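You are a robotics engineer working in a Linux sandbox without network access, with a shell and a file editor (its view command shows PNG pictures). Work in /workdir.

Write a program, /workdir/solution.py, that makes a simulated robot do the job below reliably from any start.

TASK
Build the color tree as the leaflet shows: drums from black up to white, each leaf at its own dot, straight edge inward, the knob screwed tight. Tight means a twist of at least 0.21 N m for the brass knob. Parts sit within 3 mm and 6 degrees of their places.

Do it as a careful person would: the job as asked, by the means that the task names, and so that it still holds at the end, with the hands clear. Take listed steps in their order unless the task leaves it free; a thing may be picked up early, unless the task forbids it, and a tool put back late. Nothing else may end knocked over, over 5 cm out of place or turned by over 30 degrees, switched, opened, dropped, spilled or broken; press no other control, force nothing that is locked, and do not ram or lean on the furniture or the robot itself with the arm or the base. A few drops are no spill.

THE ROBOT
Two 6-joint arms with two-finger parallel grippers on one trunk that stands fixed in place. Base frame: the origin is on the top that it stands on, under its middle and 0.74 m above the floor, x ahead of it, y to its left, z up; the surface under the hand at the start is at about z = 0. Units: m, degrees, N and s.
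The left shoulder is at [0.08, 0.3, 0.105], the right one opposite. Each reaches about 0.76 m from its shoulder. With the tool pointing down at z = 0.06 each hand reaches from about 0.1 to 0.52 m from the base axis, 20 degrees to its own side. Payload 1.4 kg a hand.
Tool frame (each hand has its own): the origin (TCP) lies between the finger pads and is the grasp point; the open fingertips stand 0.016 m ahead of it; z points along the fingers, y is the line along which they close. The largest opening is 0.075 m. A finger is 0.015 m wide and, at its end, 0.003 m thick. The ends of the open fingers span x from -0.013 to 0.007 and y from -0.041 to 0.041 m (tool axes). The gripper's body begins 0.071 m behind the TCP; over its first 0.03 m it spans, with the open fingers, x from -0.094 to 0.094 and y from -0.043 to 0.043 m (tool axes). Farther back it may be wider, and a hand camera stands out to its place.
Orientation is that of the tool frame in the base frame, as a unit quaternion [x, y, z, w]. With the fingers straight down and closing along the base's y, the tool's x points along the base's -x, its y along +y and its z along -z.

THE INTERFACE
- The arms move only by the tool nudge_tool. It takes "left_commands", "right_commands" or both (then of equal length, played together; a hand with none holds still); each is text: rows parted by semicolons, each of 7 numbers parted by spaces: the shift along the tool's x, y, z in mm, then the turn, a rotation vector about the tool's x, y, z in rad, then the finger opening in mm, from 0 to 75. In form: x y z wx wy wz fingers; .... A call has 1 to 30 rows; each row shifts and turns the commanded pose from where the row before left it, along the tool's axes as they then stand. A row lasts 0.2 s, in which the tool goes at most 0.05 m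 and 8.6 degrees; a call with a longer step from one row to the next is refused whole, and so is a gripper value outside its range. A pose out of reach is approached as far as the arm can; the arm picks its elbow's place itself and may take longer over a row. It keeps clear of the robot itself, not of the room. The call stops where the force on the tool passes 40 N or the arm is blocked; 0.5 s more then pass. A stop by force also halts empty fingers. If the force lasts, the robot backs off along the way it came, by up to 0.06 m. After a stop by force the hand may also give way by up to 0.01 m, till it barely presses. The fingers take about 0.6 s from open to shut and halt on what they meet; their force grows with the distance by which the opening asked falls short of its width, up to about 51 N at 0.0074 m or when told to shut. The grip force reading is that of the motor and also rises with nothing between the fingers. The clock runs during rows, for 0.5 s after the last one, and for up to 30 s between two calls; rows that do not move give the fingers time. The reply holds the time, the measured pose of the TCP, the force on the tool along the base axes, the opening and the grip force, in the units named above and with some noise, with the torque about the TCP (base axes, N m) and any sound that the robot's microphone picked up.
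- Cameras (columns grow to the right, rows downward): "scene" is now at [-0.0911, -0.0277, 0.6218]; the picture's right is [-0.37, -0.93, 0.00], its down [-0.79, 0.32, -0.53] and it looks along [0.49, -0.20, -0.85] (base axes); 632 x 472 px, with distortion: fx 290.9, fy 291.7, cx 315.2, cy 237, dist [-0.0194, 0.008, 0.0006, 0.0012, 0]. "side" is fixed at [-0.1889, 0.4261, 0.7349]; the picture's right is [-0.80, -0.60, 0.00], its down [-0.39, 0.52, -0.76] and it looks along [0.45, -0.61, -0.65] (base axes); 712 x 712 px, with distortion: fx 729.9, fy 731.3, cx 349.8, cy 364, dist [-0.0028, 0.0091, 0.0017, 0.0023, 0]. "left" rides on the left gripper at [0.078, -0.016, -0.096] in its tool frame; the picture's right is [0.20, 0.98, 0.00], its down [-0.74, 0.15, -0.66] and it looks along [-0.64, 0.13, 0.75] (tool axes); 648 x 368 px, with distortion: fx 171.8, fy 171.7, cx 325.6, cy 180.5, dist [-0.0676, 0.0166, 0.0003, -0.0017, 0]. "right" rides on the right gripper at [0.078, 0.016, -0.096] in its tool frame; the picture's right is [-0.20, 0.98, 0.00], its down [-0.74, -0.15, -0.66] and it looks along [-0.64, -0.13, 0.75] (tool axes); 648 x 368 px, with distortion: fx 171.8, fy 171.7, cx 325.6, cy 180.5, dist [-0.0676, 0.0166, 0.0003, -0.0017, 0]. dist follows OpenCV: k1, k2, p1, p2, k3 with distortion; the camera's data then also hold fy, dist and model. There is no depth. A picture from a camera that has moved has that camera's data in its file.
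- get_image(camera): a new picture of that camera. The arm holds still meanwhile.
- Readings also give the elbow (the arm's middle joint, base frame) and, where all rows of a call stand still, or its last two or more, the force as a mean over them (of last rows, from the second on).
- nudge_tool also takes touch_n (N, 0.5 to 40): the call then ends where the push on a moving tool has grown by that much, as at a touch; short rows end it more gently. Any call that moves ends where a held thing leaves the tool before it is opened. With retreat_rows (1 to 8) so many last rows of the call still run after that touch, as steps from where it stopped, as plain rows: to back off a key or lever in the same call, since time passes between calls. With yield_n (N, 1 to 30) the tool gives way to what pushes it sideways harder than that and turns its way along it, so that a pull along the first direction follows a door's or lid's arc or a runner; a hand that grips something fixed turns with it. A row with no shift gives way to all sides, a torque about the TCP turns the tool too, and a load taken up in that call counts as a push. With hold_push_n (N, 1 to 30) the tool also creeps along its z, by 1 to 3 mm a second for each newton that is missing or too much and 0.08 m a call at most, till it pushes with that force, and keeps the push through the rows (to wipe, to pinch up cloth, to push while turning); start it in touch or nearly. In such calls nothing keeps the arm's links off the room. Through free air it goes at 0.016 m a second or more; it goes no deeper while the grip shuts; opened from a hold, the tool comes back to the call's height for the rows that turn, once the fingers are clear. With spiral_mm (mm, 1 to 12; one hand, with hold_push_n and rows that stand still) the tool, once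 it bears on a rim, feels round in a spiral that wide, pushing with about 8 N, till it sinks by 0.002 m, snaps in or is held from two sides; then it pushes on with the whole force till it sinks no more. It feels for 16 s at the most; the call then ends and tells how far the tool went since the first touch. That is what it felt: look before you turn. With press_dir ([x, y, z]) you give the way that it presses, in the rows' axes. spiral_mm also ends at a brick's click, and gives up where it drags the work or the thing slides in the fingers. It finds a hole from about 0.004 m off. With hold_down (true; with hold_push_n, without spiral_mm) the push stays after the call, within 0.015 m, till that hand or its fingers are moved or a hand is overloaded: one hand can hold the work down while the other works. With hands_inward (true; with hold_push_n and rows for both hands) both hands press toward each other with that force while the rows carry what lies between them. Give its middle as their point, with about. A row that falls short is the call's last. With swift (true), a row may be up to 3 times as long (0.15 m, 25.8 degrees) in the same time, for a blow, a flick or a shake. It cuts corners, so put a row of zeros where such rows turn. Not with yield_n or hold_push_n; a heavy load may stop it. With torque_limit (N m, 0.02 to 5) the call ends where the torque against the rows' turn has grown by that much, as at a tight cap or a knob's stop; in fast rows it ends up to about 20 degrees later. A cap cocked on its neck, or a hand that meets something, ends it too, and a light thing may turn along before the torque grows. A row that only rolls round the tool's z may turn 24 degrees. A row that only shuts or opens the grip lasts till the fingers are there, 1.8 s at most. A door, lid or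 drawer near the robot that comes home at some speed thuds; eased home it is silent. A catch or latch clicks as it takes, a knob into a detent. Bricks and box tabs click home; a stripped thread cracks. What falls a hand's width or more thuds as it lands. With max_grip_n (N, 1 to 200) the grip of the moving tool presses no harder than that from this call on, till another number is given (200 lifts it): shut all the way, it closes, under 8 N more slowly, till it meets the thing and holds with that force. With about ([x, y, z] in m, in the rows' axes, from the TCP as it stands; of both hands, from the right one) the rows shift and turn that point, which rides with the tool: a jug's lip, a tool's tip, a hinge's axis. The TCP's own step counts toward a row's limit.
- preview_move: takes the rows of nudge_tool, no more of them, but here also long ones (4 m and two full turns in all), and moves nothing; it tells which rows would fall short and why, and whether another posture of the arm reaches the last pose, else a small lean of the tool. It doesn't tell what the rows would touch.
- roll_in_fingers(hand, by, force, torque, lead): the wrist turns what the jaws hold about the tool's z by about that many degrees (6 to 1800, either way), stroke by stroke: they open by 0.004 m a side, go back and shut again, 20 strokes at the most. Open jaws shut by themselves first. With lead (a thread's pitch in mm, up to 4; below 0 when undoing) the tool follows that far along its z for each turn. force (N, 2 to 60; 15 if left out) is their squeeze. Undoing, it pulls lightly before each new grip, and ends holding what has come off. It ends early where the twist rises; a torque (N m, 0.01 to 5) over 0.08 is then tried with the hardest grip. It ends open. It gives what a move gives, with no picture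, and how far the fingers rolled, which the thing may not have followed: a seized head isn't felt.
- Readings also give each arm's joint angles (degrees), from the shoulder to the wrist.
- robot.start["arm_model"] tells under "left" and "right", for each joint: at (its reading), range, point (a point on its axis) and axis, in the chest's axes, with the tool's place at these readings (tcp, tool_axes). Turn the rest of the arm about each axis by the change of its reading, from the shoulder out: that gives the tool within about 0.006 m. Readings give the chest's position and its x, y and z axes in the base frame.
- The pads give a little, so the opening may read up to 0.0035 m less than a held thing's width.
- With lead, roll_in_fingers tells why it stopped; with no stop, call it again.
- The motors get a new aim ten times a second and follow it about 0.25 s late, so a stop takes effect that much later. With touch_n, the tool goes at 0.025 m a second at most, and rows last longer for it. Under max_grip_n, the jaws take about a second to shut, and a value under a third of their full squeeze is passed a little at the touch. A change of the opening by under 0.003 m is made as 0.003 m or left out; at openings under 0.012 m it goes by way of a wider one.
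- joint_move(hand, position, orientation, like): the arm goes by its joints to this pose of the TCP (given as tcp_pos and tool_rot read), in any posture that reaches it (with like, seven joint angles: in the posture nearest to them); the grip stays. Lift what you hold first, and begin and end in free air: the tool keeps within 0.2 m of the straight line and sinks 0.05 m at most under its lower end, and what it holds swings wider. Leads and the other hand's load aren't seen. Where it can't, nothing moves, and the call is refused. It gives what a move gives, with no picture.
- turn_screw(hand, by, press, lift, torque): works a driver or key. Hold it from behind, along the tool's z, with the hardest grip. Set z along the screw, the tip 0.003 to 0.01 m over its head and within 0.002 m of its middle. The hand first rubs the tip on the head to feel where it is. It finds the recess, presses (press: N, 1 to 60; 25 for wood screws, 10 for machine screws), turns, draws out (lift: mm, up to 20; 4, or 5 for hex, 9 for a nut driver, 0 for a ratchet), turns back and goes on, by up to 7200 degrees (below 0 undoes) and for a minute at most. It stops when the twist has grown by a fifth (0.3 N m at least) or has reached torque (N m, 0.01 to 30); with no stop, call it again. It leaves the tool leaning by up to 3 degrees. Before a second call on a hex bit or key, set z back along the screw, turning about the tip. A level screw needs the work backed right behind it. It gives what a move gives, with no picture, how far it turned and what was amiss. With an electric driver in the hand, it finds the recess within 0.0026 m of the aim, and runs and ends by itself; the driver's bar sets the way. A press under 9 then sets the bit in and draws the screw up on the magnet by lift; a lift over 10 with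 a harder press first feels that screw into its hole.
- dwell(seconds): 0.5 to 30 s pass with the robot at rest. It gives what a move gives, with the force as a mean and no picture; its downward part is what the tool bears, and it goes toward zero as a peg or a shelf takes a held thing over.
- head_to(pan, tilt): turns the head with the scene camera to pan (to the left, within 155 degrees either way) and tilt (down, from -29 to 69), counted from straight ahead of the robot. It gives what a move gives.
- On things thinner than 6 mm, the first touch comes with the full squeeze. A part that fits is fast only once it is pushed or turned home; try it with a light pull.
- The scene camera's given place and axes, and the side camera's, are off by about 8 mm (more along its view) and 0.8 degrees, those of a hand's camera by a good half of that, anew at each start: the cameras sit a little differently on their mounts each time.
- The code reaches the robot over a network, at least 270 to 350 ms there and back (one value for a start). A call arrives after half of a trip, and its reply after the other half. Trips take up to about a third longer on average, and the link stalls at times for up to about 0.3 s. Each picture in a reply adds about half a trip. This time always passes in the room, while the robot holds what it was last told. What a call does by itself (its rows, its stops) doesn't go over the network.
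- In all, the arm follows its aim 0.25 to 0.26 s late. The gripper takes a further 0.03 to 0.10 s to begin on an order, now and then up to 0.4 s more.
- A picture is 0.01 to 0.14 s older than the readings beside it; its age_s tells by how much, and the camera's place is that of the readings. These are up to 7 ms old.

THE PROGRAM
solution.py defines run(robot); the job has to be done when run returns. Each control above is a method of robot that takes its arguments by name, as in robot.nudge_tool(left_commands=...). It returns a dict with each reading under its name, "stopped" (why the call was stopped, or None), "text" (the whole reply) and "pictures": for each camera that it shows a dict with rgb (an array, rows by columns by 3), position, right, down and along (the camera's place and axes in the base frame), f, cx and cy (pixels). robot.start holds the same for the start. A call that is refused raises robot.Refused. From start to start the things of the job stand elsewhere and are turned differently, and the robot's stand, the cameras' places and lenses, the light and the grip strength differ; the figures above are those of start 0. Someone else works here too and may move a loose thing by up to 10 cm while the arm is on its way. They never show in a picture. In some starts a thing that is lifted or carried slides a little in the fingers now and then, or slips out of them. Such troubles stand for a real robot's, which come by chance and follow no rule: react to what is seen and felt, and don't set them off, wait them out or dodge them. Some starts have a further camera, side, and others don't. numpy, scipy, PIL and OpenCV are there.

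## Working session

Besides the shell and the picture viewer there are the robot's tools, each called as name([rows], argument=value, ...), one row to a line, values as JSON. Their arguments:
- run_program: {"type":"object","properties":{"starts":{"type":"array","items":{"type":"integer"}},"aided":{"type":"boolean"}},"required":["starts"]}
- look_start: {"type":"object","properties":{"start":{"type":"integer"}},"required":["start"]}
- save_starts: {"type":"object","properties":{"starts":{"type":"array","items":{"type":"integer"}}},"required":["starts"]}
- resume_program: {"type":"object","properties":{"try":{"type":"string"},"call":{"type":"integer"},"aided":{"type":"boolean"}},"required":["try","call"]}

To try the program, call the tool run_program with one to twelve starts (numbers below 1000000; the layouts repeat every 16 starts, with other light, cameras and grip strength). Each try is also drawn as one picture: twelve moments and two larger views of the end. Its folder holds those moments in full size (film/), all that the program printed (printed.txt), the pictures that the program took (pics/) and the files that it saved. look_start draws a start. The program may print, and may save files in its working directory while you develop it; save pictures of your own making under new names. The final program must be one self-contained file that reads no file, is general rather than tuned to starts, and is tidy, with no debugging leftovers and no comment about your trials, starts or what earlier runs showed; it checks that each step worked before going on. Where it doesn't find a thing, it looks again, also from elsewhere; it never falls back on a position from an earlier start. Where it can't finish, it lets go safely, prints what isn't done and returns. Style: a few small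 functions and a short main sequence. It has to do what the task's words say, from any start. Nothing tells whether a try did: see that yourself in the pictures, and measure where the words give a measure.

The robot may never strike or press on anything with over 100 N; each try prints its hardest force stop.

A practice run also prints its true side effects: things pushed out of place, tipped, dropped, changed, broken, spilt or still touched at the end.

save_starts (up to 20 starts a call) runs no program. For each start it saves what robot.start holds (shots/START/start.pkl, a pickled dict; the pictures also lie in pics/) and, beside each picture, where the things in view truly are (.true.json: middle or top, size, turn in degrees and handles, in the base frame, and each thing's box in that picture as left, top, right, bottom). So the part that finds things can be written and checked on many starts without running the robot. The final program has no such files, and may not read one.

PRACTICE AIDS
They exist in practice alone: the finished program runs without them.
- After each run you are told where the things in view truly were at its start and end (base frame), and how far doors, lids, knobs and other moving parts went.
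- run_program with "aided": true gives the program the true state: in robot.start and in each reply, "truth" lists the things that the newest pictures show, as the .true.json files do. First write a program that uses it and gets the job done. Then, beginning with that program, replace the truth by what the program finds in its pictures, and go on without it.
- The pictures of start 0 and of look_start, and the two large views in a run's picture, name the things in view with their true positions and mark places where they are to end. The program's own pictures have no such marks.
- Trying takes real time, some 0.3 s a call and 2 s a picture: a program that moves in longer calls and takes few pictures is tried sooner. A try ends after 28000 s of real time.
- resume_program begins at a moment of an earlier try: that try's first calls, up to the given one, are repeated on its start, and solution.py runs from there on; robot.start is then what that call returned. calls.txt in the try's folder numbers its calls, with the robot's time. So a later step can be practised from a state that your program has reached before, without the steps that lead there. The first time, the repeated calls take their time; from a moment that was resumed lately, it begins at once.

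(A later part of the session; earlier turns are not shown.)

```bash
cd /workdir && cp solution_039.py solution.py && cat src/a_geom.py src/b_arm.py
```

```text
"""Builds the colour tree: drums, leaves, top disc and brass knob."""
import contextlib
import functools
import itertools

import cv2
import numpy as np
from scipy.optimize import linear_sum_assignment
from scipy.spatial.transform import Rotation

# ---------------------------------------------------------------- geometry

X, Y, Z = np.eye(3)
SLABS = np.array([X, Y, Z, (X + Y) / 2 ** .5, (X - Y) / 2 ** .5])


def pose(place=(0, 0, 0), turn=np.eye(3)):
    out = np.zeros(np.broadcast_shapes(np.shape(place)[:-1], turn.shape[:-2]) + (4, 4))
    out[..., :3, :3], out[..., :3, 3], out[..., 3, 3] = turn, place, 1
    return out


def turn(axis, degrees):
    angle = np.radians(degrees)[..., None, None]
    cross = np.array([[0, -axis[2], axis[1]], [axis[2], 0, -axis[0]], [-axis[1], axis[0], 0]])
    return np.eye(3) + np.sin(angle) * cross + (1 - np.cos(angle)) * (cross @ cross)


def flat(x, y, yaw=0.0, z=0.0):
    return pose(np.stack(np.broadcast_arrays(x, y, z), -1), turn(Z, yaw))


def motion(v):
    """The pose for a shift v[:3] and a rotation vector v[3:]."""
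    return pose(v[..., :3], Rotation.from_rotvec(v[..., 3:]).as_matrix())


def vector(t):
    return np.concatenate([t[..., :3, 3], Rotation.from_matrix(t[..., :3, :3]).as_rotvec()], -1)


def inv(t):
    return np.linalg.inv(t)


def apply(t, points):
    shift = t[..., :3, 3] if np.ndim(points) == 1 else t[..., None, :3, 3]
    return np.asarray(points) @ np.swapaxes(t[..., :3, :3], -1, -2) + shift


def place(t):
    return t[..., :3, 3]


def bearing(v):
    return np.degrees(np.arctan2(v[..., 1], v[..., 0]))


def yaw(t):
    return bearing(t[..., :3, 0])


def tilt(t):
    return np.degrees(np.arccos(np.clip(t[..., 2, 2], -1, 1)))


def wrap(degrees):
    return (degrees + 180) % 360 - 180


def length(v):
    return np.linalg.norm(v, axis=-1)


def unit(v):
    return v / (length(v)[..., None] + 1e-12)


def grid(*ranges):
    """All combinations of the ranges' values, one array for each range."""
    return [values.ravel() for values in np.meshgrid(*ranges, indexing="ij")]


def raised(t, height):
    return pose(np.multiply.outer(height, Z)) @ t


def backed(t, way):
    return t @ pose(-way * Z)


def spread(mm, degrees, about=np.zeros(3)):
    """A pose covariance from standard deviations along the three axes and about them, through a point."""
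    root = np.eye(6)
    root[:3, 3:] = np.cross(about, np.eye(3)).T
    root *= np.r_[np.ones(3) * mm / 1000, np.radians(np.ones(3) * degrees)]
    return root @ root.T + 1e-14 * np.eye(6)


def block(low, high, frame=np.eye(4)):
    """A solid: the inverse of its middle's pose, and its half widths along the slab directions."""
    low, high = np.array(low, float), np.array(high, float)
    return inv(frame @ pose((low + high) / 2)), np.abs(SLABS) @ np.abs(high - low) / 2


def post(radius, low, high, frame=np.eye(4)):
    return inv(frame @ pose(Z * (low + high) / 2)), np.where(SLABS[:, 2], (high - low) / 2, radius)


def distance(points, solids):
    """How far each point lies outside the nearest solid."""
    nearest = np.full(points.shape[:-1], 1.0)
    for back, half in solids:
        outside = np.abs(apply(back, points) @ SLABS.T) - half
        level, upright = outside[..., [0, 1, 3, 4]].max(-1), outside[..., 2]
        gap = np.where((level > 0) & (upright > 0), np.hypot(level, upright), np.maximum(level, upright))
        nearest = np.minimum(nearest, gap)
    return nearest


def shadowed(eye, points, solids, centres=np.zeros((0, 3)), radii=0):
    """Which points are hidden from the eye by one of the solids or balls."""
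    rays = points - eye
    share = np.clip(rays @ (centres - eye).T / (rays ** 2).sum(1)[:, None], 0, 1)
    hidden = (length(eye + share[..., None] * rays[:, None] - centres) < radii).any(1)
    for back, half in solids:
        start = apply(back, points) @ SLABS.T
        ray = apply(back, eye) @ SLABS.T - start + 1e-12
        a, b = (-half - start) / ray, (half - start) / ray
        enter, leave = np.minimum(a, b).max(1), np.maximum(a, b).min(1)
        hidden |= (enter < 1) & (leave > np.maximum(enter, .01))
    return hidden


# ---------------------------------------------------------------- the arms' kinematics and bodies

SIDE = {"left": 1, "right": -1}
OTHER = {"left": "right", "right": "left"}
LIMITS = np.array([[-148, 173], [-88, 118], [20, 175], [-88, 88], [8, 172], [-118, 118]], float)
UPPER_ARM, FOREARM, WRIST, TCP = .264, np.array([.245, .06]), .0739, np.array([.044, 0, .1664])
LINK_BALLS = {0: [(0, 0, -60, 56), (5, 0, 0, 56)],
              1: [(0, 0, 55, 38), (0, 0, 110, 38), (0, 0, 160, 48), (0, 0, 210, 56)],
              2: [(0, 0, 0, 60), (-45, 0, 40, 56)] + [(-60, 0, z, 38) for z in (100, 150, 200)],
              3: [(0, 0, 0, 46), (0, 0, 40, 46)],
              4: [(0, 0, 0, 46), (0, 0, 40, 40)]}
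HAND_BALLS = [(x, y, -88, 29) for x in (-18, -66) for y in (-22, 22)] + [(25, 0, -112, 20), (55, 0, -110, 18)]
FINGER_BALLS = [(3, 2, 12, 4), (-5, 2, 12, 4), (1, 3, 1, 6), (-13, 2, 1, 6), (-2, 6, -16, 10), (-22, 4, -16, 10),
                (-9, 11, -42, 18), (-42, 8, -46, 17)]
NO_BALLS = np.zeros((0, 4))
HEAD_POLE = [post(.055, 0, .11), post(.03, 0, .7, pose(.08 * Z, turn(Y, -14)))]
STANDS = HEAD_POLE + [solid for y in (.3, -.3) for solid in (block((.005, y - .115, 0), (.125, y + .115, .058)),
                                                             post(.06, 0, .145, pose((.06, y, 0))))]


def arm_base(side):
    return np.array([.06, .3 * SIDE[side], .105])


def tool(spot, heading, lean):
    """A tool pose with level jaws whose fingers lean from straight down toward the heading."""
    return pose(spot, turn(Z, heading) @ turn(Y, 180 - lean))


def links(side, q):
    """The frames of the six joints, each after its turn, and of the tool."""
    s, q = SIDE[side], np.moveaxis(q, -1, 0)
    steps = [pose(arm_base(side), turn(Z, -s * q[0])), pose(.02 * X, turn(Y, q[1])),
             pose(UPPER_ARM * Z, turn(Y, q[2])), pose((-FOREARM[1], 0, FOREARM[0]), turn(Y, q[3])),
             pose(WRIST * Z, turn(X, s * (90 - q[4]))), pose(turn=turn(Z, -s * q[5])), pose(TCP)]
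    frames = [steps[0]]
    for step in steps[1:]:
        frames.append(frames[-1] @ step)
    return frames


def joints(side, t):
    """The joint angles for tool poses; out of reach, the elbow's angle falls below its range."""
    s, x, z = SIDE[side], t[..., :3, 0], t[..., :3, 2]
    wrist = apply(t, -TCP) - arm_base(side)
    out = unit(wrist * [1, 1, 0])
    pitch = np.arctan2((z * out).sum(-1), z[..., 2]) % (2 * np.pi)
    ahead = (wrist * out).sum(-1) - .02 - WRIST * np.sin(pitch)
    above = wrist[..., 2] - WRIST * np.cos(pitch)
    fore = length(FOREARM)
    cosine = (ahead ** 2 + above ** 2 - UPPER_ARM ** 2 - fore ** 2) / (2 * UPPER_ARM * fore)
    bend = np.arccos(np.clip(cosine, -1, 1))
    shoulder = np.arctan2(ahead, above) - np.arctan2(fore * np.sin(bend), UPPER_ARM + fore * np.cos(bend))
    elbow = bend + np.arctan2(FOREARM[1], FOREARM[0]) - np.maximum(cosine - 1, 0)
    hinge = out * np.cos(pitch)[..., None] - Z * np.sin(pitch)[..., None]
    roll = np.arctan2((x * np.cross(z, hinge)).sum(-1), (x * hinge).sum(-1))
    swing = np.arcsin(np.clip((z * np.cross(Z, out)).sum(-1), -1, 1))
    return np.degrees(np.stack([-s * np.radians(bearing(out)), shoulder, elbow, pitch - shoulder - elbow,
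                                np.pi / 2 + s * swing, -s * roll], -1))


def slack(q):
    """Degrees left to the nearest joint limit; the axis of the first joint counts as a limit for the wrist."""
    pitches = np.radians(np.cumsum(q[..., 1:4], -1))
    ahead = np.sin(pitches) @ [UPPER_ARM, FOREARM[0], WRIST] - FOREARM[1] * np.cos(pitches[..., 1])
    return np.minimum(np.minimum(q - LIMITS[:, 0], LIMITS[:, 1] - q).min(-1), 500 * ahead + 1)


def torques(side, frames, spot, force):
    """The torque (N m) of a force at a spot on each joint, in the sense of its angle."""
    axes = (-SIDE[side] * Z, Y, Y, Y, -SIDE[side] * X, -SIDE[side] * Z)
    return np.stack([(np.cross(spot - place(frame), force) * (frame[..., :3, :3] @ axis)).sum(-1)
                     for frame, axis in zip(frames, axes)], -1)


def weight_torques(side, q):
    frames = links(side, q)
    spots = [place(frame) for frame in frames]
    masses = [(1, .8, (spots[1] + spots[2]) / 2), (2, 1, (spots[2] + spots[3]) / 2), (3, .4, spots[4]),
              (5, .9, apply(frames[5], .05 * Z))]
    return sum(torques(side, frames, spot, -9.8 * mass * Z) * (np.arange(6) <= link) for link, mass, spot in masses)


def body(side, q, opening, load=NO_BALLS):
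    """The arm as balls (x, y, z, radius); load holds further balls in the tool frame."""
    fingers = [(x, sign * (y + opening / 2), z, r) for x, y, z, r in FINGER_BALLS for sign in (1, -1)]
    hand = np.array(HAND_BALLS + [(78, -16 * SIDE[side], -96, 19)] + fingers) / 1000
    groups = {link: np.array(balls) / 1000 for link, balls in LINK_BALLS.items()} | {6: np.vstack([hand, load])}
    frames = links(side, q)
    centres = np.concatenate([apply(frames[link], balls[:, :3]) for link, balls in groups.items()], -2)
    return centres, np.concatenate([balls[:, 3] for balls in groups.values()])
```

```bash
cd /workdir && cat src/c_view.py src/d_kit.py src/e_belief.py
```

```text
# ---------------------------------------------------------------- fitting outlines to pictures

def tone(rgb):
    """Brightness and two colour axes on a log scale, so that steps hardly depend on the light."""
    return np.log(np.asarray(rgb, np.float32) + 20) @ np.float32([[.33, 1, .5], [.33, -1, .5], [.33, 0, -1]])


def chroma(rgb):
    return (tone(rgb) * [0, 1, 1]).round(2)


def edge(points, along, outward, step=(0, 0, 0), weight=1.0):
    """Outline samples: place, tangent, outward direction, expected step in tone inward, weight."""
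    out = np.zeros((len(points), 13))
    out[:, :3], out[:, 3:6], out[:, 6:9] = points, unit(np.array(along, float)), unit(np.array(outward, float))
    out[:, 9:12], out[:, 12] = unit(np.array(step, float)), weight
    return out


def line(a, b, outward, count, **more):
    share = (np.arange(count)[:, None] + .5) / count
    return edge(a + share * np.subtract(b, a), np.subtract(b, a), outward, **more)


def ring(centre, radius, count, **more):
    angle = (np.arange(count) + .5) * 2 * np.pi / count
    outward = np.stack([np.cos(angle), np.sin(angle), 0 * angle], 1)
    return edge(centre + radius * outward, np.cross(Z, outward), outward, **more)


class Fit:
    """A thing's pose in the camera frame, what the picture alone tells of it, and how well it matched."""

    def __init__(self, seen, information=None, pull=None, match=0, count=0, score=0):
        self.seen, self.information, self.pull = seen, information, pull
        self.match, self.count, self.score = match, count, score


class View:
    def __init__(self, picture):
        self.rgb = cv2.GaussianBlur(picture["rgb"].astype(np.float32), (0, 0), .6)
        self.tone = tone(self.rgb)
        self.focal = np.array([picture["f"], picture.get("fy", picture["f"])])
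        self.centre = np.array([picture["cx"], picture["cy"]])
        self.dist = np.array(picture.get("dist", np.zeros(5)), float)
        axes = np.array([picture["right"], picture["down"], picture["along"]], float).T
        self.given = pose(picture["position"], Rotation.from_matrix(axes).as_matrix())
        self.pose = self.given
        self.free = np.zeros(self.rgb.shape[:2], np.float32)
        self.free[2:-2, 2:-2] = 1

    def pixels(self, points):
        """Where points of the camera frame show; those far outside the view land off the picture."""
        xy = points[..., :2] / np.maximum(points[..., 2:], 1e-3)
        x, y = np.moveaxis(np.clip(xy, -4, 4), -1, 0)
        k1, k2, p1, p2, k3 = self.dist
        r = x * x + y * y
        gain = 1 + r * (k1 + r * (k2 + r * k3))
        u = x * gain + 2 * p1 * x * y + p2 * (r + 2 * x * x)
        v = y * gain + p1 * (r + 2 * y * y) + 2 * p2 * x * y
        return np.stack([u, v], -1) * self.focal + self.centre

    def read(self, image, uv):
        count = uv.size // 2
        rows = np.resize(uv.astype(np.float32), (count // 512 + 1, 512, 2))
        values = cv2.remap(image, rows, None, cv2.INTER_LINEAR).reshape(-1, *image.shape[2:])
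        return values[:count].reshape(uv.shape[:-1] + image.shape[2:])

    def colours(self, points):
        """The colours at points of the base frame, and whether each is in sight."""
        uv = self.pixels(apply(inv(self.pose), points))
        return self.read(self.rgb, uv), self.read(self.free, uv) > .99

    def cover(self, points, margin):
        """Leaves out the part of the picture that a convex body covers (points in the camera frame)."""
        hull = cv2.convexHull(self.pixels(points).round().astype(np.int32))
        cv2.fillConvexPoly(self.free, hull, 0)
        cv2.polylines(self.free, [hull], True, 0, 2 * margin + 1)

    def tones(self, poses, points):
        """The tones at a thing's points, for each of many poses of the thing."""
        parts = np.array_split(inv(self.pose) @ poses, len(poses) // 4000 + 1)
        return np.concatenate([self.read(self.tone, self.pixels(apply(seen, points))) for seen in parts])

    def scan(self, outline, poses, gap):
        """How well an outline shows at each of many poses, by the steps in tone across it."""
        inner, outer = (self.tones(poses, outline[:, :3] + way * outline[:, 6:9]) for way in (-gap, gap))
        size, signed = length(inner - outer), ((inner - outer) * outline[:, 9:12]).sum(-1)
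        score = np.where(outline[:, 9:12].any(1), signed, size) / (size + .15)
        return (score * inner.any(-1) * outer.any(-1)).mean(1)

    def lay(self, outline, seen):
        """An outline's pixels, outward normals, and the pixels' change with a small motion of the thing."""
        points = outline[:, :3]
        uv = self.pixels(apply(seen, points))
        slope = np.stack([self.pixels(apply(seen, points + 1e-5 * a)) - uv for a in (X, Y, Z)], 2) / 1e-5
        along = unit(np.einsum("nij,nj->ni", slope, outline[:, 3:6]))
        normal = along[:, ::-1] * [1, -1]
        normal *= np.sign(np.einsum("ni,nij,nj->n", normal, slope, outline[:, 6:9]) + 1e-9)[:, None]
        return uv, normal, np.concatenate([slope, np.cross(points[:, None], slope)], 2)

    def edge_maps(self, outline, uv, normal, reach, blur):
        """For each sample, how much the places around it look like its edge."""
        smooth = cv2.GaussianBlur(self.tone, (0, 0), blur)
        grid = np.stack(np.meshgrid(*[np.arange(-reach, reach + 1)] * 2), -1).reshape(-1, 2)
        at = uv[:, None] + grid
        gx, gy = (self.read(cv2.Sobel(smooth, -1, *d) * (blur + .6) / 3.2, at) for d in ((1, 0), (0, 1)))
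        nx, ny = normal.astype(np.float32).T[:, :, None, None]
        across, along = -(gx * nx + gy * ny), np.linalg.norm(gx * ny - gy * nx, axis=2)
        size = np.linalg.norm(across, axis=2)
        signed = np.einsum("npc,nc->np", across, outline[:, 9:12].astype(np.float32))
        score = np.where(outline[:, 9:12].any(1)[:, None], signed, size) - along
        return np.maximum(score / (size + along + .1), -.2) * (self.read(self.free, at) > .5)

    def search(self, outline, seen, doubt, keep):
        """The likeliest few poses within the doubt, by a random search that narrows."""
        uv, normal, slope = self.lay(outline, seen)
        root = np.linalg.cholesky(doubt)
        moves = (slope @ root).astype(np.float32)
        wide = np.percentile(np.linalg.norm(moves, axis=2), 90)
        reach = int(np.clip(3 * wide, 3, 45))
        maps = self.edge_maps(outline, uv, normal, reach, np.clip(wide / 8, .6, 1.3))
        rows = np.arange(len(outline))[:, None]
        chance = np.random.default_rng(0)
        tries = chance.normal(size=(int(np.clip(150 * wide ** 2, 1000, 12000)), 6)) * 1.2
        for narrow in (2.5, 1.5, 1, .6, 0):
            shift = np.clip(np.rint(moves @ tries.T.astype(np.float32)), -reach, reach).astype(int) + reach
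            score = maps[rows, shift[:, 1] * (2 * reach + 1) + shift[:, 0]].sum(0) - .5 * (tries ** 2).sum(1)
            order = np.argsort(-score)[:400]
            best = []
            while len(order) and len(best) < keep + 8 * narrow:
                best.append(tries[order[0]])
                apart = np.abs(shift[:, :, order] - shift[:, :, order[:1]]).sum(1).mean(0)
                order = order[apart > 1.5]
            jitter = chance.normal(size=(80, len(best), 6)) * chance.uniform(.3, 2, (80, len(best), 1))
            tries = np.vstack([best, (best + jitter * min(narrow / wide, .5)).reshape(-1, 6)])
        return [seen @ motion(root @ b) for b in best]

    def nearest_edges(self, outline, uv, normal, reach):
        """How far along its normal each sample's edge lies, and how clear that edge is."""
        offsets = np.arange(-reach - 1.5, reach + 1.51, .5)
        at = uv[:, None] + normal[:, None] * offsets[:, None]
        profile = self.read(self.rgb, at)
        size = np.linalg.norm(profile[:, :-2] - profile[:, 2:], axis=2)
        tones = tone(profile)
        step = tones[:, :-4] - tones[:, 4:]
        signed = np.einsum("npc,nc->np", step, outline[:, 9:12])
        clear = np.where(outline[:, 9:12].any(1)[:, None], signed, np.linalg.norm(step, axis=2))
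        before, here, after = size[:, :-2], size[:, 1:-1], size[:, 2:]
        clear = np.maximum(clear, 0) * (here > before) * (here >= after) * (self.read(self.free, at)[:, 2:-2] > .5)
        clear = clear ** 2 / (clear ** 2 + .05 ** 2) * (1 + .3 * np.minimum(clear, 1)) / 1.3
        pick = np.arange(len(uv)), (clear * np.exp(-.5 * (offsets[2:-2] / reach) ** 2)).argmax(1)
        finer = .25 * (before - after)[pick] / np.minimum((before - 2 * here + after)[pick], -1e-6)
        return offsets[2:-2][pick[1]] + np.clip(finer, -.3, .3), clear[pick]

    def refine(self, outline, seen, expected, doubt):
        firm = np.linalg.inv(doubt)
        for reach in (3, 2.5, 2, 1.5, 1.5, 1.5):
            uv, normal, slope = self.lay(outline, seen)
            gap, clear = self.nearest_edges(outline, uv, normal, reach)
            rows = np.einsum("ni,nij->nj", normal, slope)
            off, change = vector(inv(expected) @ seen), np.zeros(6)
            for _ in range(3):
                agree = clear / (1 + ((gap - rows @ change) / (.35 * reach)) ** 2) ** 2
                weight = agree * outline[:, 12] / .5 ** 2
                information = rows.T @ (rows * weight[:, None])
                change = np.linalg.solve(information + firm, rows.T @ (weight * gap) - firm @ off)
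            seen = seen @ motion(change)
        count = (self.read(self.free, uv) > .5).sum()
        pull = firm @ (off + change)
        fit = Fit(seen, information, pull, agree.sum() / max(count, 1), count, agree.sum() - .5 * (off + change) @ pull)
        fit.uv, fit.agree = uv, agree  #DBG
        return fit

    def fit(self, outline, where, doubt, keep=4):
        """Fits the outline of a thing that should be near a pose of the base frame."""
        expected = inv(self.pose) @ where
        if len(outline) < 8 or self.colours(apply(where, outline[:, :3]))[1].sum() < 8:
            return Fit(expected)
        fits = [self.refine(outline, seen, expected, doubt) for seen in self.search(outline, expected, doubt, keep)]
        return max(fits, key=lambda fit: fit.score)


# ---------------------------------------------------------------- the shapes of the fingers and the kit

FINGER_BACK = np.array([[6.7, 3.3, 12.5], [6.7, 5, 3.5], [6.7, 7.2, -8.5], [6.7, 13.7, -25.5], [6, 25.2, -50.5]]) / 1000
FINGER_PAD = np.array([[-9.8, .4, 12.5], [-17.8, .4, 3.5], [-25.8, .4, -8.5], [-37.8, .4, -25.5]]) / 1000
FINGER_TIP = np.array([[6.7, .5, 16.5], [6.7, 2.5, 16.5]]) / 1000
FINGER_ROOT = np.array([[6, 27, -70], [6, 0, -70], [-60, 0, -60]]) / 1000
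PALM = np.array([[x, y, z] for x in (.012, -.09) for y in (-.06, .06) for z in (-.056, -.085)])

FOOT_RADIUS, FOOT_TOP, ROD_TOP, ROD_RADIUS = .098, .026, .173, .004
DOT_CIRCLE, DOT_RADIUS = .0806, .0076
CHIP_WIDTH, CHIP_HEIGHT, TAB_HEIGHT, LEAF_HEIGHT, LEAF_HALF = .021, .0234, .015, .132, .002
TAB_INNER, TAB_OUTER, TAB_WIDTH = .0015, .0405, .039
LEAF_SEAT = np.array([.024, 0, .012])
WOOD = (200, 165, 115)
HUES = {"yellow": (232, 205, 85), "green": (65, 145, 75), "teal": (60, 155, 150), "blue": (50, 85, 165),
        "purple": (110, 60, 130), "pink": (215, 135, 160), "red": (190, 55, 50), "orange": (220, 135, 65)}
DARKER, LIGHTER = (-1, 0, 0), (1, 0, 0)


def finger(points, opening, sign):
    return (points + Y * opening / 2) * [1, sign, 1]


def finger_outline(opening):
    parts = []
    for sign in (1, -1):
        for points, outward, count in ((FINGER_BACK, sign * Y, 4), (FINGER_PAD, -sign * Y, 4), (FINGER_TIP, X + Z, 2)):
            points = finger(points, opening, sign)
            parts += [line(a, b, outward, count, step=DARKER, weight=.3) for a, b in zip(points, points[1:])]
    return np.vstack(parts)


def seat(hue):
    """Where a leaf stands in the foot's frame: the dots follow each other in the order of HUES."""
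    return flat(0, 0, 45 * list(HUES).index(hue)) @ pose(LEAF_SEAT)


class Foot:
    balls = np.zeros((0, 4))

    def outline(self, eye):
        parts = []
        for index, hue in enumerate(HUES.values()):
            out, side, _ = turn(Z, 45 * index).T
            parts.append(ring(out * DOT_CIRCLE + Z * FOOT_TOP, DOT_RADIUS, 14, step=tone(hue) - tone(WOOD)))
            for sign in (1, -1):
                at = Z * FOOT_TOP + sign * side * .003
                parts.append(line(at + out * .028, at + out * .061, sign * side, 4, step=DARKER, weight=.05))
        return np.vstack(parts)

    def solids(self, frame):
        return [post(FOOT_RADIUS, 0, FOOT_TOP, frame), post(ROD_RADIUS, 0, ROD_TOP, frame)]


class Round:
    """A drum, the disc or the knob; its frame lies in the middle of its underside."""

    def __init__(self, radius, height, bevel, hole, colour):
        self.radius, self.height, self.bevel, self.hole, self.colour = radius, height, bevel, hole, colour
        self.span, self.opening = 2 * radius, min(2 * radius + .02, .075)
        self.middle, self.balls = Z * height / 2, np.array([[0, 0, height / 2, radius]])
        self.flipped, self.lying = pose(Z * height, turn(X, 180)), pose(Z * radius, turn(X, -90)) @ pose(-self.middle)

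    def outline(self, eye):
        step = chroma(self.colour)
        rim = ring(np.zeros(3), self.radius - self.bevel, 32, step=step, weight=.3)
        out = rim[:, 6:9].copy()
        ray = eye - rim[:, :3] - Z * self.height / 2
        normal = unit(np.sign(ray[:, 2:]) * (out * ray[:, 2:] - Z * (ray * out).sum(1)[:, None]))
        rim[:, :3] += self.bevel * normal + Z * np.where(normal[:, 2:] > 0, self.height - self.bevel, self.bevel)
        rim[:, 6:9] = normal
        parts = [rim]
        if eye[2] > self.height:
            crease = ring(Z * (self.height - .3 * self.bevel), self.radius - .3 * self.bevel, 24, weight=.1)
            parts.append(crease[(crease[:, 6:9] @ eye) > self.radius + .3 * length(eye[:2])])
            if self.hole:
                parts.append(ring(Z * self.height, self.hole, 10, step=DARKER, weight=.3))
        grazing = np.degrees(np.arccos(min(self.radius / length(eye[:2]), 1)))
        for sign in (1, -1):
            out = turn(Z, bearing(eye) + sign * grazing) @ X
            parts.append(line(out * self.radius + Z * self.bevel, out * self.radius + Z * (self.height - self.bevel),
                              out, round(self.height / .004), step=step, weight=.3))
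        return np.vstack(parts)

    def solids(self, frame):
        return [post(self.radius, 0, self.height, frame)]


class Leaf:
    """Its frame lies at the foot of the straight edge: x points to the stepped edge, z up."""
    span, opening = 2 * LEAF_HALF, .028

    def __init__(self, hue, rows):
        self.colour, self.widths = HUES[hue], CHIP_WIDTH * np.array(rows)
        self.levels = TAB_HEIGHT + CHIP_HEIGHT * np.arange(len(rows) + 1)
        corners = [(TAB_INNER, 0), (TAB_OUTER, 0), (TAB_OUTER, TAB_HEIGHT)]
        for width, low, high in zip(self.widths, self.levels, self.levels[1:]):
            corners += [(width, low), (width, high)]
        corners += [(0, LEAF_HEIGHT), (0, TAB_HEIGHT), (TAB_INNER, TAB_HEIGHT)]
        self.corners = np.insert(list(dict.fromkeys(corners)), 1, 0, 1)
        self.balls = np.array([(x, 0, z, .007) for width, z in zip([.042, *self.widths], self.levels - .008)
                               for x in np.arange(.006, width, .015)])

    def outline(self, eye):
        near = LEAF_HALF * Y * np.sign(eye[1])
        neck = np.array([[TAB_INNER, 0, TAB_HEIGHT], [TAB_OUTER, 0, TAB_HEIGHT]])
        onto_chips = dict(outward=-Z, step=tone(self.colour) - tone((230, 230, 230)), weight=.3)
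        parts = [line(*neck + near, count=4, **onto_chips)]
        for end, out in zip(neck, (-X, X)):
            if (eye - end) @ out > 0:
                parts.append(line(end - near, end + near, count=2, **onto_chips))
        for before, a, b in zip(np.roll(self.corners, 1, 0), self.corners, np.roll(self.corners, -1, 0)):
            out, last = np.cross(Y, unit(b - a)), np.cross(Y, unit(a - before))
            count, facing = round(length(b - a) / .006), (eye - a) @ out > 0
            style = dict(step=chroma(self.colour) if max(a[2], b[2]) > TAB_HEIGHT else (0, 0, 0), weight=.3)
            face = -near if facing else near
            parts.append(line(a + face, b + face, out + unit(face), count, **style))
            if facing != ((eye - a) @ last > 0) and out @ (a - before) > 0:
                parts.append(line(a - near, a + near, out + last, 2, **style))
        return np.vstack(parts)

    def solids(self, frame):
        return [block((0, -LEAF_HALF, 0), (self.widths.max(), LEAF_HALF, LEAF_HEIGHT), frame)]


class Holder:
    """Its frame lies under its middle, turned as its leaves are."""
    half, height = np.array([.04, .095]), .024
    seats = [pose((-.021, y, .010)) for y in (.069, .023, -.023, -.069)]

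    def outline(self, eye):
        parts = []
        for out in (X, Y, -X, -Y):
            side = np.cross(Z, out)
            middle, reach = out * (np.abs(out[:2]) @ self.half), side * (np.abs(side[:2]) @ self.half)
            for at in [middle + Z * self.height] + [middle] * int((eye - middle) @ out > 0):
                parts.append(line(at - reach, at + reach, out, round(length(reach) / .006), weight=.1))
        return np.vstack(parts)

    def solids(self, frame):
        return [block((*-self.half, 0), (*self.half, self.height), frame)]


class Leaflet:
    """Its frame lies in the middle of its lower edge."""
    half, height, slope = .21, .297, turn(Y, 28)

    def outline(self, eye):
        up, ends = self.slope @ Z * self.height, (-self.half * Y, self.half * Y)
        sides = [line(end, end + up / 2, end, 8, step=LIGHTER, weight=.02) for end in ends]
        return np.vstack(sides + [line(*ends, -X - Z, 24, step=LIGHTER, weight=.02)])

    def solids(self, frame):
        return [block((-.005, -self.half, 0), (.06, self.half, self.height), frame @ pose(turn=self.slope))]


HOLDERS = ["first holder", "second holder"]
LEAF_PLACES = [(holder, place_in_holder) for holder in HOLDERS for place_in_holder in Holder.seats]
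DRUMS = ["black", "dark grey", "light grey", "white"]
STACK = DRUMS + ["disc", "knob"]
LEAF_STEPS = [["blue", "teal", "green"], ["purple", "yellow"], ["pink", "red", "orange"]]
KIT = {"foot": Foot(), "leaflet": Leaflet(), HOLDERS[0]: Holder(), HOLDERS[1]: Holder(),
       "disc": Round(.028, .014, .001, .005, WOOD), "knob": Round(.016, .018, .003, 0, (170, 125, 40)),
       "black": Round(.019, .031, .001, .005, (35, 35, 35)), "dark grey": Round(.019, .028, .001, .005, (90, 90, 90)),
       "light grey": Round(.019, .032, .001, .005, (170, 170, 170)),
       "white": Round(.019, .029, .001, .005, (235, 235, 235))}
KIT |= {hue: Leaf(hue, rows) for hue, rows in {
    "yellow": (2, 2, 3, 4, 4), "green": (2, 3, 4, 3, 2), "teal": (2, 3, 3, 3, 2), "blue": (3, 4, 3, 2, 2),
    "purple": (4, 4, 3, 3, 2), "pink": (2, 2, 3, 4, 3), "red": (3, 4, 4, 3, 2), "orange": (2, 3, 4, 4, 2)}.items()}


def seat_height(name):
    return FOOT_TOP + sum(KIT[below].height for below in STACK[:STACK.index(name)])


def landing(name):
    """The height at which a part comes to rest on the rod; the knob is caught by its thread."""
    return ROD_TOP - .006 if name == "knob" else seat_height(name)


def title(name):
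    return name + (" drum" if name in DRUMS else " leaf" if name in HUES else "")


# ---------------------------------------------------------------- what is known, and how well

def shifted(value, change):
    return value @ motion(change) if value.ndim == 2 else value + change


class Belief:
    """Named poses and offsets with one joint covariance: an extended Kalman filter."""

    def __init__(self):
        self.values, self.rows, self.cov = {}, {}, np.zeros((0, 0))

    def put(self, name, value, cov):
        if name not in self.rows:
            self.rows[name] = len(self.cov) + np.arange(len(cov))
            self.cov = np.pad(self.cov, (0, len(cov)))
        self.values[name] = value
        self.loosen(name, cov, keep=0)

    def loosen(self, name, cov, keep=1.0):
        rows = self.rows[name]
        self.cov[rows] *= np.reshape(keep, (-1, 1))
        self.cov[:, rows] *= keep
        self.cov[np.ix_(rows, rows)] += cov

    def slope(self, function):
        """The pose that a function makes of the values, and its change with each of them."""
        used = set()
        base = function(lambda name: used.add(name) or self.values[name])
        slope = np.zeros((6, len(self.cov)))
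        for name in used:
            varied = self.values | {name: shifted(self.values[name], 1e-6 * np.eye(len(self.rows[name])))}
            slope[:, self.rows[name]] = vector(inv(base) @ function(varied.get)).T / 1e-6
        return base, slope

    def doubt(self, function):
        slope = self.slope(function)[1]
        return slope @ self.cov @ slope.T

    def redefine(self, name, function):
        self.values[name], slope = self.slope(function)
        change = np.eye(len(self.cov))
        change[self.rows[name]] = slope
        self.cov = change @ self.cov @ change.T

    def observe(self, function, fit, noise):
        """Takes in a measurement of the function's pose."""
        before, change = self.values, np.zeros(len(self.cov))
        for _ in range(2):
            expected, slope = self.slope(function)
            share = self.cov @ slope.T @ inv(np.eye(6) + fit.information @ (slope @ self.cov @ slope.T + noise))
            change = share @ (fit.information @ (vector(inv(expected) @ fit.seen) + slope @ change) + fit.pull)
            self.values = {name: shifted(value, change[self.rows[name]]) for name, value in before.items()}
        self.cov -= share @ fit.information @ slope @ self.cov
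        self.cov = (self.cov + self.cov.T) / 2
```

```bash
cd /workdir && cat src/f_world.py src/g_motion.py
```

```text
class Trouble(Exception):
    """A step that did not work."""


class Defeat(Exception):
    """A step that is not worth trying again."""


class World:
    """The robot, the things found so far, and what each of them is fixed to."""

    def __init__(self, robot):
        self.robot, self.belief, self.parent, self.shade = robot, Belief(), {}, {}
        self.fences, self.across, self.rear, self.chance = [], [-.28, .28], -.12, np.random.default_rng(0)
        self.handled, self.last_seen, self.tidy_view, self.leads = set(), {}, None, []
        self.home, self.weight, self.camera, self.troubles, self.misses = None, 10, "scene", 0, 0
        self.wariness, self.retakes, self.wound, self.tight = 0, dict.fromkeys(HUES, 0), 0, False
        self.arms = {side: Arm(self, side) for side in SIDE}
        self.add("head", View(robot.start["pictures"]["scene"]).given, spread(0, 0))
        self.unlearn()

    def unlearn(self):
        """Gives up all places and all that was learnt about the errors of the cameras and the arms."""
        for name in self.on(None):
            self.forget(name)
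        self.shade.clear()
        self.add("scene eye", np.eye(4), spread([5, 5, 9], .6), "head")
        for arm in self.arms.values():
            arm.unlearn()

    def add(self, name, local, cov, parent=None):
        self.belief.put(name, local, cov)
        self.parent[name] = parent

    def known(self, name):
        return name in (None, *SIDE) or name in self.parent and self.known(self.parent[name])

    def forget(self, name):
        """Gives up a thing's place; the arms keep off the spot where it stood till it is found again."""
        if not self.parent[name]:
            self.fences += [solid for part in [name, *self.on(name)] for solid in KIT[part].solids(self.where(part))]
        self.last_seen[name] = place(self.where(name)) * [1, 1, 0]
        self.rear = min(self.rear, self.last_seen[name][0] - .1)
        del self.parent[name]

    def lose(self, name):
        """A round part that leaves the fingers on the rod slides down it; anything else has to be looked for."""
        if name in STACK and self.known("foot") and length(place(self.between("foot", name)())[:2]) < .006:
            self.add(name, pose(Z * landing(name)), spread([.5, .5, 3 if name == "knob" else 1], .5), "foot")
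        else:
            self.forget(name)

    @contextlib.contextmanager
    def daring(self):
        """For a while, plans may come nearer to the robot than is sure to be allowed."""
        self.wariness -= .045
        yield
        self.wariness += .045

    def whim(self, count=None):
        """Chance scores that grow as a step keeps failing, so that it is then tried in other ways."""
        return .2 * max(self.troubles - 1, 0) * self.chance.uniform(size=count)

    def swap(self, a, b):
        for table in (self.belief.values, self.belief.rows, self.parent):
            table[a], table[b] = table[b], table[a]

    def where(self, name, get=None):
        get = get or self.belief.values.get
        if name in self.arms:
            return self.arms[name].tool(get)
        return self.where(self.parent[name], get) @ get(name) if self.parent[name] else get(name)

    def between(self, frame, name):
        """The function that gives a thing's pose in another's frame."""
        return lambda get=None: (inv(self.where(frame, get)) if frame else np.eye(4)) @ self.where(name, get)

    def fasten(self, name, parent):
        self.belief.redefine(name, self.between(parent, name))
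        self.parent[name] = parent

    def solids(self, without=()):
        standing = [name for name in KIT if self.known(name) and name not in without]
        return HEAD_POLE + [solid for name in standing for solid in KIT[name].solids(self.where(name))]

    def on(self, parent):
        return [name for name in KIT if name in self.parent and self.parent[name] == parent]

    def fence_in(self):
        """Keeps the arms high wherever they go beyond the stretch of the table that holds the kit."""
        self.across += [place(self.where(name))[1] for name in KIT if self.known(name)]
        left, right = max(self.across) + .17, min(self.across) - .17
        self.fences = [block((-1, left, 0), (1, 2, .22)), block((-1, -2, 0), (1, right, .22))]

    def look(self, camera):
        reply = self.robot.get_image(camera=camera)
        view = View(reply["pictures"][camera])
        view.camera = camera
        if camera == "scene":
            self.belief.values["head"] = view.given
        else:
            self.arms[camera].arrive(view.given @ inv(self.arms[camera].mount))
            self.arms[camera].mask(view)
        view.pose = self.where(camera + " eye")
        table = pose(self.open_spots(view, .03))
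        view.white = np.median(view.tones(table, [np.zeros(3)]) if len(table) else view.tone, (0, 1))
        self.camera = camera
        debug_look(self, view, reply)  #DBG
        return view

    def hidden(self, view, points, without=(), margin=0):
        bodies = [arm.body() for side, arm in self.arms.items() if side != view.camera]
        centres, radii = (np.concatenate(part) for part in zip(*bodies))
        solids, parts = self.solids(without), np.array_split(points, len(points) // 4000 + 1)
        return np.concatenate([shadowed(place(view.pose), part, solids, centres, radii + margin) for part in parts])

    def open_spots(self, view, step, height=0.0):
        """The free spots of the table within reach over which the view shows a point at that height."""
        spots = place(flat(*grid(np.arange(self.rear, .6, step), np.arange(-.8, .8, step))))
        spots = spots[np.min([length(spots - arm_base(side)) for side in SIDE], 0) < .62]
        spots = spots[view.colours(spots + height * Z)[1]]
        spots = spots[distance(spots, self.solids()) > .012]
        return spots[~self.hidden(view, spots + height * Z)]

    def outline(self, view, name, where):
        outline = KIT[name].outline(apply(inv(where), place(view.pose)))
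        return outline[~self.hidden(view, apply(where, outline[:, :3] + .0005 * Z), [name])]

    def measure(self, view, name, outline, noise, least):
        """Fits an outline where the thing is expected and, if it matches well enough, learns from it."""
        seen = self.between(view.camera + " eye", name)
        view.pose = self.where(view.camera + " eye")
        fit = view.fit(outline, self.where(name), 2 * (self.belief.doubt(seen) + noise))
        fit.good = fit.match > least and fit.count >= 15
        debug_fit(self, view, name, fit, seen())  #DBG
        if fit.good:
            self.belief.observe(seen, fit, noise)
            view.pose = self.where(view.camera + " eye")
        return fit

    def sight(self, view, name, least=.15):
        noise = spread(.3, .1) if name == "foot" else spread(.6, .4)
        return self.measure(view, name, self.outline(view, name, self.where(name)), noise, least)

    def dots_differ(self, view):
        """The foot's outline repeats from dot to dot: only the colours tell if it is turned by some dots."""
        scores = []
        for where in self.where("foot") @ flat(0, 0, np.arange(0, 360, 45)):
            dots = self.outline(view, "foot", where)
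            scores.append(len(dots) and len(dots) * view.scan(dots, where[None], .004)[0])
        note("dots", max(scores[1:]) - scores[0])  #DBG
        return max(scores) > scores[0] + 8

    def expect(self, view, name, least=.15):
        """Sights a thing that has to be there, with the parts on it, and forgets its place if it is not."""
        rounds = [part for part in STACK if self.parent.get(part) == name]
        leaves = [part for part in HUES if self.parent.get(part) == name]
        fits = [self.sight(view, part, least) for part in [name] + rounds[-1:] + leaves]
        note("expect", name, sum(fit.match * fit.count for fit in fits) / max(1, sum(fit.count for fit in fits)))  #DBG
        if sum((fit.match - least) * fit.count for fit in fits) <= 0 or name == "foot" and self.dots_differ(view):
            self.forget(name)
            raise Trouble("the %s is not where it was" % title(name))


# ---------------------------------------------------------------- moving an arm

DRIFT = spread(.7, .17)
FRICTION = np.array([.35, .7, -.7, .7, .45, .35])
SETTLE = np.array([2.2, -2, 1.7, -1.4, 1.15, -.9, .65, -.4, 0])[:, None] * FRICTION
STIFFNESS = np.radians([80, 80, 80, 10, 10, 10])
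REST = np.array([-20, -40, 85, 70, 90, 0.])


def read_pose(reply, side):
    return pose(reply[side + "_tcp_pos"], Rotation.from_quat(reply[side + "_tool_rot"]).as_matrix())


def blend(a, b, shares):
    """Poses on the straight way from a to b."""
    turned = Rotation.from_rotvec(np.outer(shares, vector(inv(a) @ b)[3:])).as_matrix()
    return pose(place(a) + np.outer(shares, place(b) - place(a)), a[:3, :3] @ turned)


def paces(a, b, step):
    """Shares of the way between two poses, so that no row goes or turns too far."""
    v = vector(inv(a) @ b)
    count = int(max(length(v[:3]) / step, length(v[3:]) / min(.11, step * 6))) + 1
    return np.arange(1, count + 1) / count


class Arm:
    """Angles are those of the motors; poses are true ones, as far as the belief knows the arm's errors."""

    def __init__(self, world, side):
        self.world, self.side, start = world, side, world.robot.start
        self.aim = self.read = read_pose(start, side)
        self.angles = joints(side, self.read)
        self.mount = inv(self.read) @ View(start["pictures"][side]).given
        self.opening = self.width = start[side + "_gripper_width"]
        self.force, self.moment = np.zeros(3), np.zeros(3)

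    def unlearn(self):
        """The errors are each joint's offset and its sag per N m of weight, a local drift, and the camera's seat."""
        self.world.belief.put(self.side + " errors", np.r_[np.zeros(7), .1, .05, .4, .5, 0],
                              np.diag(np.r_[[2] * 6, 0, .1, .1, .2, .3, 0]) ** 2)
        self.world.belief.put(self.side, np.eye(4), DRIFT)
        self.world.add(self.side + " eye", self.mount, spread([4, 4, 6], .45), self.side)

    @property
    def load(self):
        return next((name for name in KIT if self.world.parent.get(name) == self.side), None)

    @property
    def other(self):
        return self.world.arms[OTHER[self.side]]

    def bent(self, angles, get=None):
        errors = (get or self.world.belief.values.get)(self.side + " errors")
        return angles + errors[..., :6] + errors[..., 6:] * weight_torques(self.side, angles)

    def tool(self, get=None):
        get = get or self.world.belief.values.get
        return links(self.side, self.bent(self.angles, get))[-1] @ get(self.side)

    def solve(self, poses):
        angles = joints(self.side, poses @ inv(self.world.belief.values[self.side]))
        return 2 * angles - self.bent(angles)

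    def body(self, angles=None, opening=None, load=NO_BALLS):
        angles = self.angles if angles is None else angles
        return body(self.side, self.bent(angles), 1000 * (self.width if opening is None else opening), load)

    def mask(self, view):
        back = inv(self.world.belief.values[self.side + " eye"])
        view.cover(apply(back, PALM), 2)
        for sign in (1, -1):
            for part in ([FINGER_TIP, FINGER_BACK[:3], FINGER_PAD[:3]], [FINGER_BACK[2:], FINGER_PAD[2:], FINGER_ROOT]):
                view.cover(apply(back, finger(np.vstack(part), self.width, sign)), 2)

    def arrive(self, read):
        """Takes in a new reading; what was learnt about the last place fades with the way gone."""
        moved = vector(inv(self.read) @ read)
        keep = np.exp(-length(moved[:3]) / .1 - length(moved[3:]) / .5)
        belief = self.world.belief
        belief.values[self.side] = motion(keep * vector(belief.values[self.side]))
        belief.loosen(self.side, (1 - keep ** 2) * DRIFT, keep)
        self.read, self.angles = read, joints(self.side, read)

    def hear(self, reply):
        """Takes in a reply; where the robot has shied from itself, the next plans keep farther off."""
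        for side, arm in self.world.arms.items():
            arm.arrive(read_pose(reply, side))
            arm.width = reply[side + "_gripper_width"]
            arm.force, arm.moment = (np.array(reply[side + kind]) for kind in ("_contact_force", "_moment"))
        debug_reply(self, reply)  #DBG
        barred = "out of reach" in reply["text"]
        if reply["stopped"] or barred:
            self.aim = self.read
        for arm in self.world.arms.values():
            if arm.load and (arm.width < .0015 or arm is self and "left the tool" in reply["text"]):
                lost = arm.load
                self.world.lose(lost)
                raise Trouble("the %s slipped out of the fingers" % title(lost))
        if barred:
            self.world.wariness += np.clip(self.gap_to_robot(*self.body()), .005, .02)
            raise Trouble("the %s arm cannot get there" % self.side)

    def commands(self, poses):
        steps = vector(inv(np.concatenate([[self.aim], poses[:-1]])) @ poses) * [1000, 1000, 1000, 1, 1, 1]
        rows = [" ".join(f"{v:.6f}" for v in (*step, min(1000 * self.opening, 75))) for step in steps]
        return {self.side + "_commands": ";".join(rows)}

    def play(self, path, **options):
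        """Runs through motor angles, one set a row; tells whether it got to the end."""
        poses = links(self.side, np.clip(path, *LIMITS.T))[-1]
        for part in np.split(poses, range(30, len(poses), 30)):
            reply = self.world.robot.nudge_tool(**self.commands(part), **options)
            self.aim = part[-1]
            self.hear(reply)
            if reply["stopped"]:
                return False
        return True

    def line(self, goal, step=.015):
        target = links(self.side, self.solve(goal))[-1]
        return joints(self.side, blend(self.aim, target, paces(self.aim, target, step)))

    def finish(self, path, settle, trust=.008):
        """A fading wiggle at the end frees the joints from their friction, so the aim's own error shows."""
        done = self.play(np.vstack([path, path[-1] + SETTLE]) if settle else path)
        if settle and trust and (length(self.force) > 9 or length(self.moment) > 1):
            self.aim = self.read
            raise Trouble("the %s arm touches something" % self.side)
        if done and settle and length(place(self.aim) - place(self.read)) < trust:
            self.aim = blend(self.aim, self.read, [.7])[0]
        return done

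    def go(self, goal, settle=True, step=.015):
        """Goes straight to a pose and tells how far from it the tool came to rest."""
        self.finish(self.line(goal, step), settle)
        return length(place(self.tool()) - place(goal))

    def reach(self, goal):
        """Makes sure that the tool has got to a pose that it has just gone to."""
        if length(place(self.tool()) - place(goal)) > .0025 and self.go(goal) > .005:
            raise Trouble("the %s hand is held up" % self.side)

    def straining(self, poses, force, spot=np.zeros(3)):
        """The motor angles at which the soft joints put a force on a spot of the tool that is at the poses."""
        angles = self.solve(poses)
        return angles + torques(self.side, links(self.side, angles), apply(poses, spot), force) / STIFFNESS

    def pressing(self, goal, force, spot):
        target = links(self.side, self.straining(goal, force, spot))[-1]
        return joints(self.side, blend(self.aim, target, paces(self.aim, target, .004)))

    def press(self, goal, force, spot=np.zeros(3)):
        self.finish(self.pressing(goal, force, spot), True, trust=0)

    def grip(self, opening, force=200):
        self.opening = opening
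        self.play([joints(self.side, self.aim)] * 4, max_grip_n=force)

    def take_hold(self, name, width, middle=np.zeros(3)):
        """Shuts the fingers on a thing, which then lies square to the jaws with a middle point between them."""
        world = self.world
        self.grip(0)
        note("hold", name, self.width)  #DBG
        if self.width < .0015 or abs(self.width - width + .001) > .003:
            if not world.parent[name]:
                world.forget(name)
            elif self.other.load == name:
                self.other.allow_slide(5)
            raise Trouble("the fingers missed the " + title(name))
        world.fasten(name, self.side)
        world.handled.add(name)
        held = world.belief.values[name]
        closing = held[1, :3].round()
        square = motion(np.r_[0, 0, 0, np.cross(held[:3, :3] @ closing, Y)]) @ held
        world.belief.values[name] = pose(-apply(square, middle) * Y) @ square
        world.belief.loosen(name, spread(.4, .3), keep=np.r_[1 - abs(closing), abs(closing)])
        self.allow_slide(.8)

    def holds_edges(self):
        return self.load in HUES and self.width > TAB_WIDTH / 2

    def allow_slide(self, much):
        """The thing in the hand may have slid and turned by so many mm and degrees, and more if it can droop."""
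        held = self.world.belief.values[self.load]
        closing = abs(held[1, :3].round())
        degrees = much * (4 if self.holds_edges() else 1)
        self.world.belief.loosen(self.load, spread(much * (1 - closing), degrees * closing, place(inv(held))))

    def gap_to_robot(self, centres, radii, other=None):
        """The least gap of the arm's balls to the stands, its own upper arm and the other arm."""
        stout = radii + .012 * (radii > .025)
        gaps = [(distance(centres, STANDS) - stout)[..., 8:].min(-1), ball_gap(centres, stout, *self.other.body(other)),
                ball_gap(centres[..., 13:, :], stout[13:], centres[..., 2:5, :], radii[2:5])]
        return np.min(gaps, 0) - self.world.wariness

    def clearance(self, angles, opening=None, load=None, without=(), other=None, over_table=999):
        """The least gap of the arm and its load to the things, the table and the robot."""
        if load is None:
            load = carried(self.load, self.world.belief.values[self.load]) if self.load else NO_BALLS
        centres, radii = self.body(angles, opening, load)
        gaps = distance(centres, self.world.solids([*without, self.load]) + self.world.fences)
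        gaps = np.minimum(gaps, np.where(np.arange(len(radii)) < over_table, centres[..., 2], 1))
        return np.minimum((gaps - radii)[..., 2:].min(-1), self.gap_to_robot(centres, radii, other))

    def ease(self, poses, opening, without=(), load=None):
        """How comfortable poses are while the other arm rests: 1 is easy, and below 0 they won't do."""
        angles = self.solve(poses)
        score = np.minimum(slack(angles) - 2, 10) / 10
        fine = score > 0
        gaps = self.clearance(angles[fine], opening, load, without, other=REST, over_table=22)
        score[fine] = np.minimum(score[fine], (gaps - .004) / .02)
        return score

    def facing(self, spot):
        return bearing(spot - arm_base(self.side))

    def sweep(self, corners, step=.035):
        """Motor angles along straight stretches in joint space, with a halt at each corner."""
        path = []
        for a, b in zip(corners, corners[1:]):
            poses = links(self.side, np.linspace(a, b, 9))[-1]
            count = int(8 * np.max(np.linalg.norm(vector(inv(poses[:-1]) @ poses[1:]).reshape(8, 2, 3), axis=2)
                                   / [step, .125])) + 1
            path += [*np.linspace(a, b, count + 1)[1:], b]

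    def route(self, goal):
        """The shortest clear way among a number that fold the arm more or less at both ends, or None."""
        ends = np.array([joints(self.side, self.aim), goal])
        folded = np.c_[ends[:, :1], np.tile(REST[1:], (2, 1))]
        share, scatter = self.world.chance.uniform(size=(2, 400, 2, 1))
        vias = ends + share * (folded - ends) + scatter * self.world.chance.normal(0, 12, (400, 2, 6))
        ways = [ends] + [np.vstack([ends[0], via, goal]) for via in vias[slack(vias).min(1) > 2]]
        ways.sort(key=lambda way: length(np.diff(way, axis=0) * [1, 1, 1, .5, .5, .3]).sum())
        opening = max(self.opening, self.width)
        spots, gaps = place(links(self.side, ends)[-1]), self.clearance(ends, opening)
        for margin, way in itertools.product((.025, .01), ways):
            path = self.sweep(way, .02)
            away = length(place(links(self.side, path)[-1])[:, None] - spots)
            needed = np.minimum((gaps - .003 + 8 * margin * away).min(1), margin)
            if slack(path).min() > min(slack(ends).min(), 5) - 1 and (self.clearance(path, opening) > needed).all():
                return way

    def travel(self, goal, settle=True):
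        """Goes through free air to a pose or to motor angles."""
        goal = self.solve(goal) if goal.ndim == 2 else goal
        corners = self.route(goal)
        if corners is None or slack(goal) < -2:
            raise Trouble("no clear way for the %s arm" % self.side)
        if not self.finish(self.sweep(corners), settle, trust=.03):
            self.world.troubles += 3
            raise Trouble("the %s arm was stopped" % self.side)

    def may_approach(self, goal, way=.06):
        """Asks the robot whether it would let the hand come to a pose along its fingers."""
        self.other.rest()
        corners = self.route(self.solve(backed(goal, way)))
        if corners is None:
            return False
        path = [np.linspace(a, b, 9)[1:] for a, b in zip(corners, corners[1:])] + [self.solve(goal) + SETTLE[:2]]
        poses = links(self.side, np.clip(np.vstack(path), *LIMITS.T))[-1]
        return "fall short" not in self.world.robot.preview_move(**self.commands(poses))["text"]

    def rest(self, swing=0):
        angles = REST + [swing, 0, 0, 0, 0, 0]
        if np.abs(self.angles - angles).max() > 4:
            self.travel(angles, settle=False)


def carried(name, local):
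    balls = KIT[name].balls
    return np.c_[apply(local, balls[:, :3]), balls[:, 3]]


def ball_gap(centres, radii, others, other_radii):
    apart = length(centres[..., :, None, :] - others[..., None, :, :])
    return (apart - radii[:, None] - other_radii).min((-1, -2))
```

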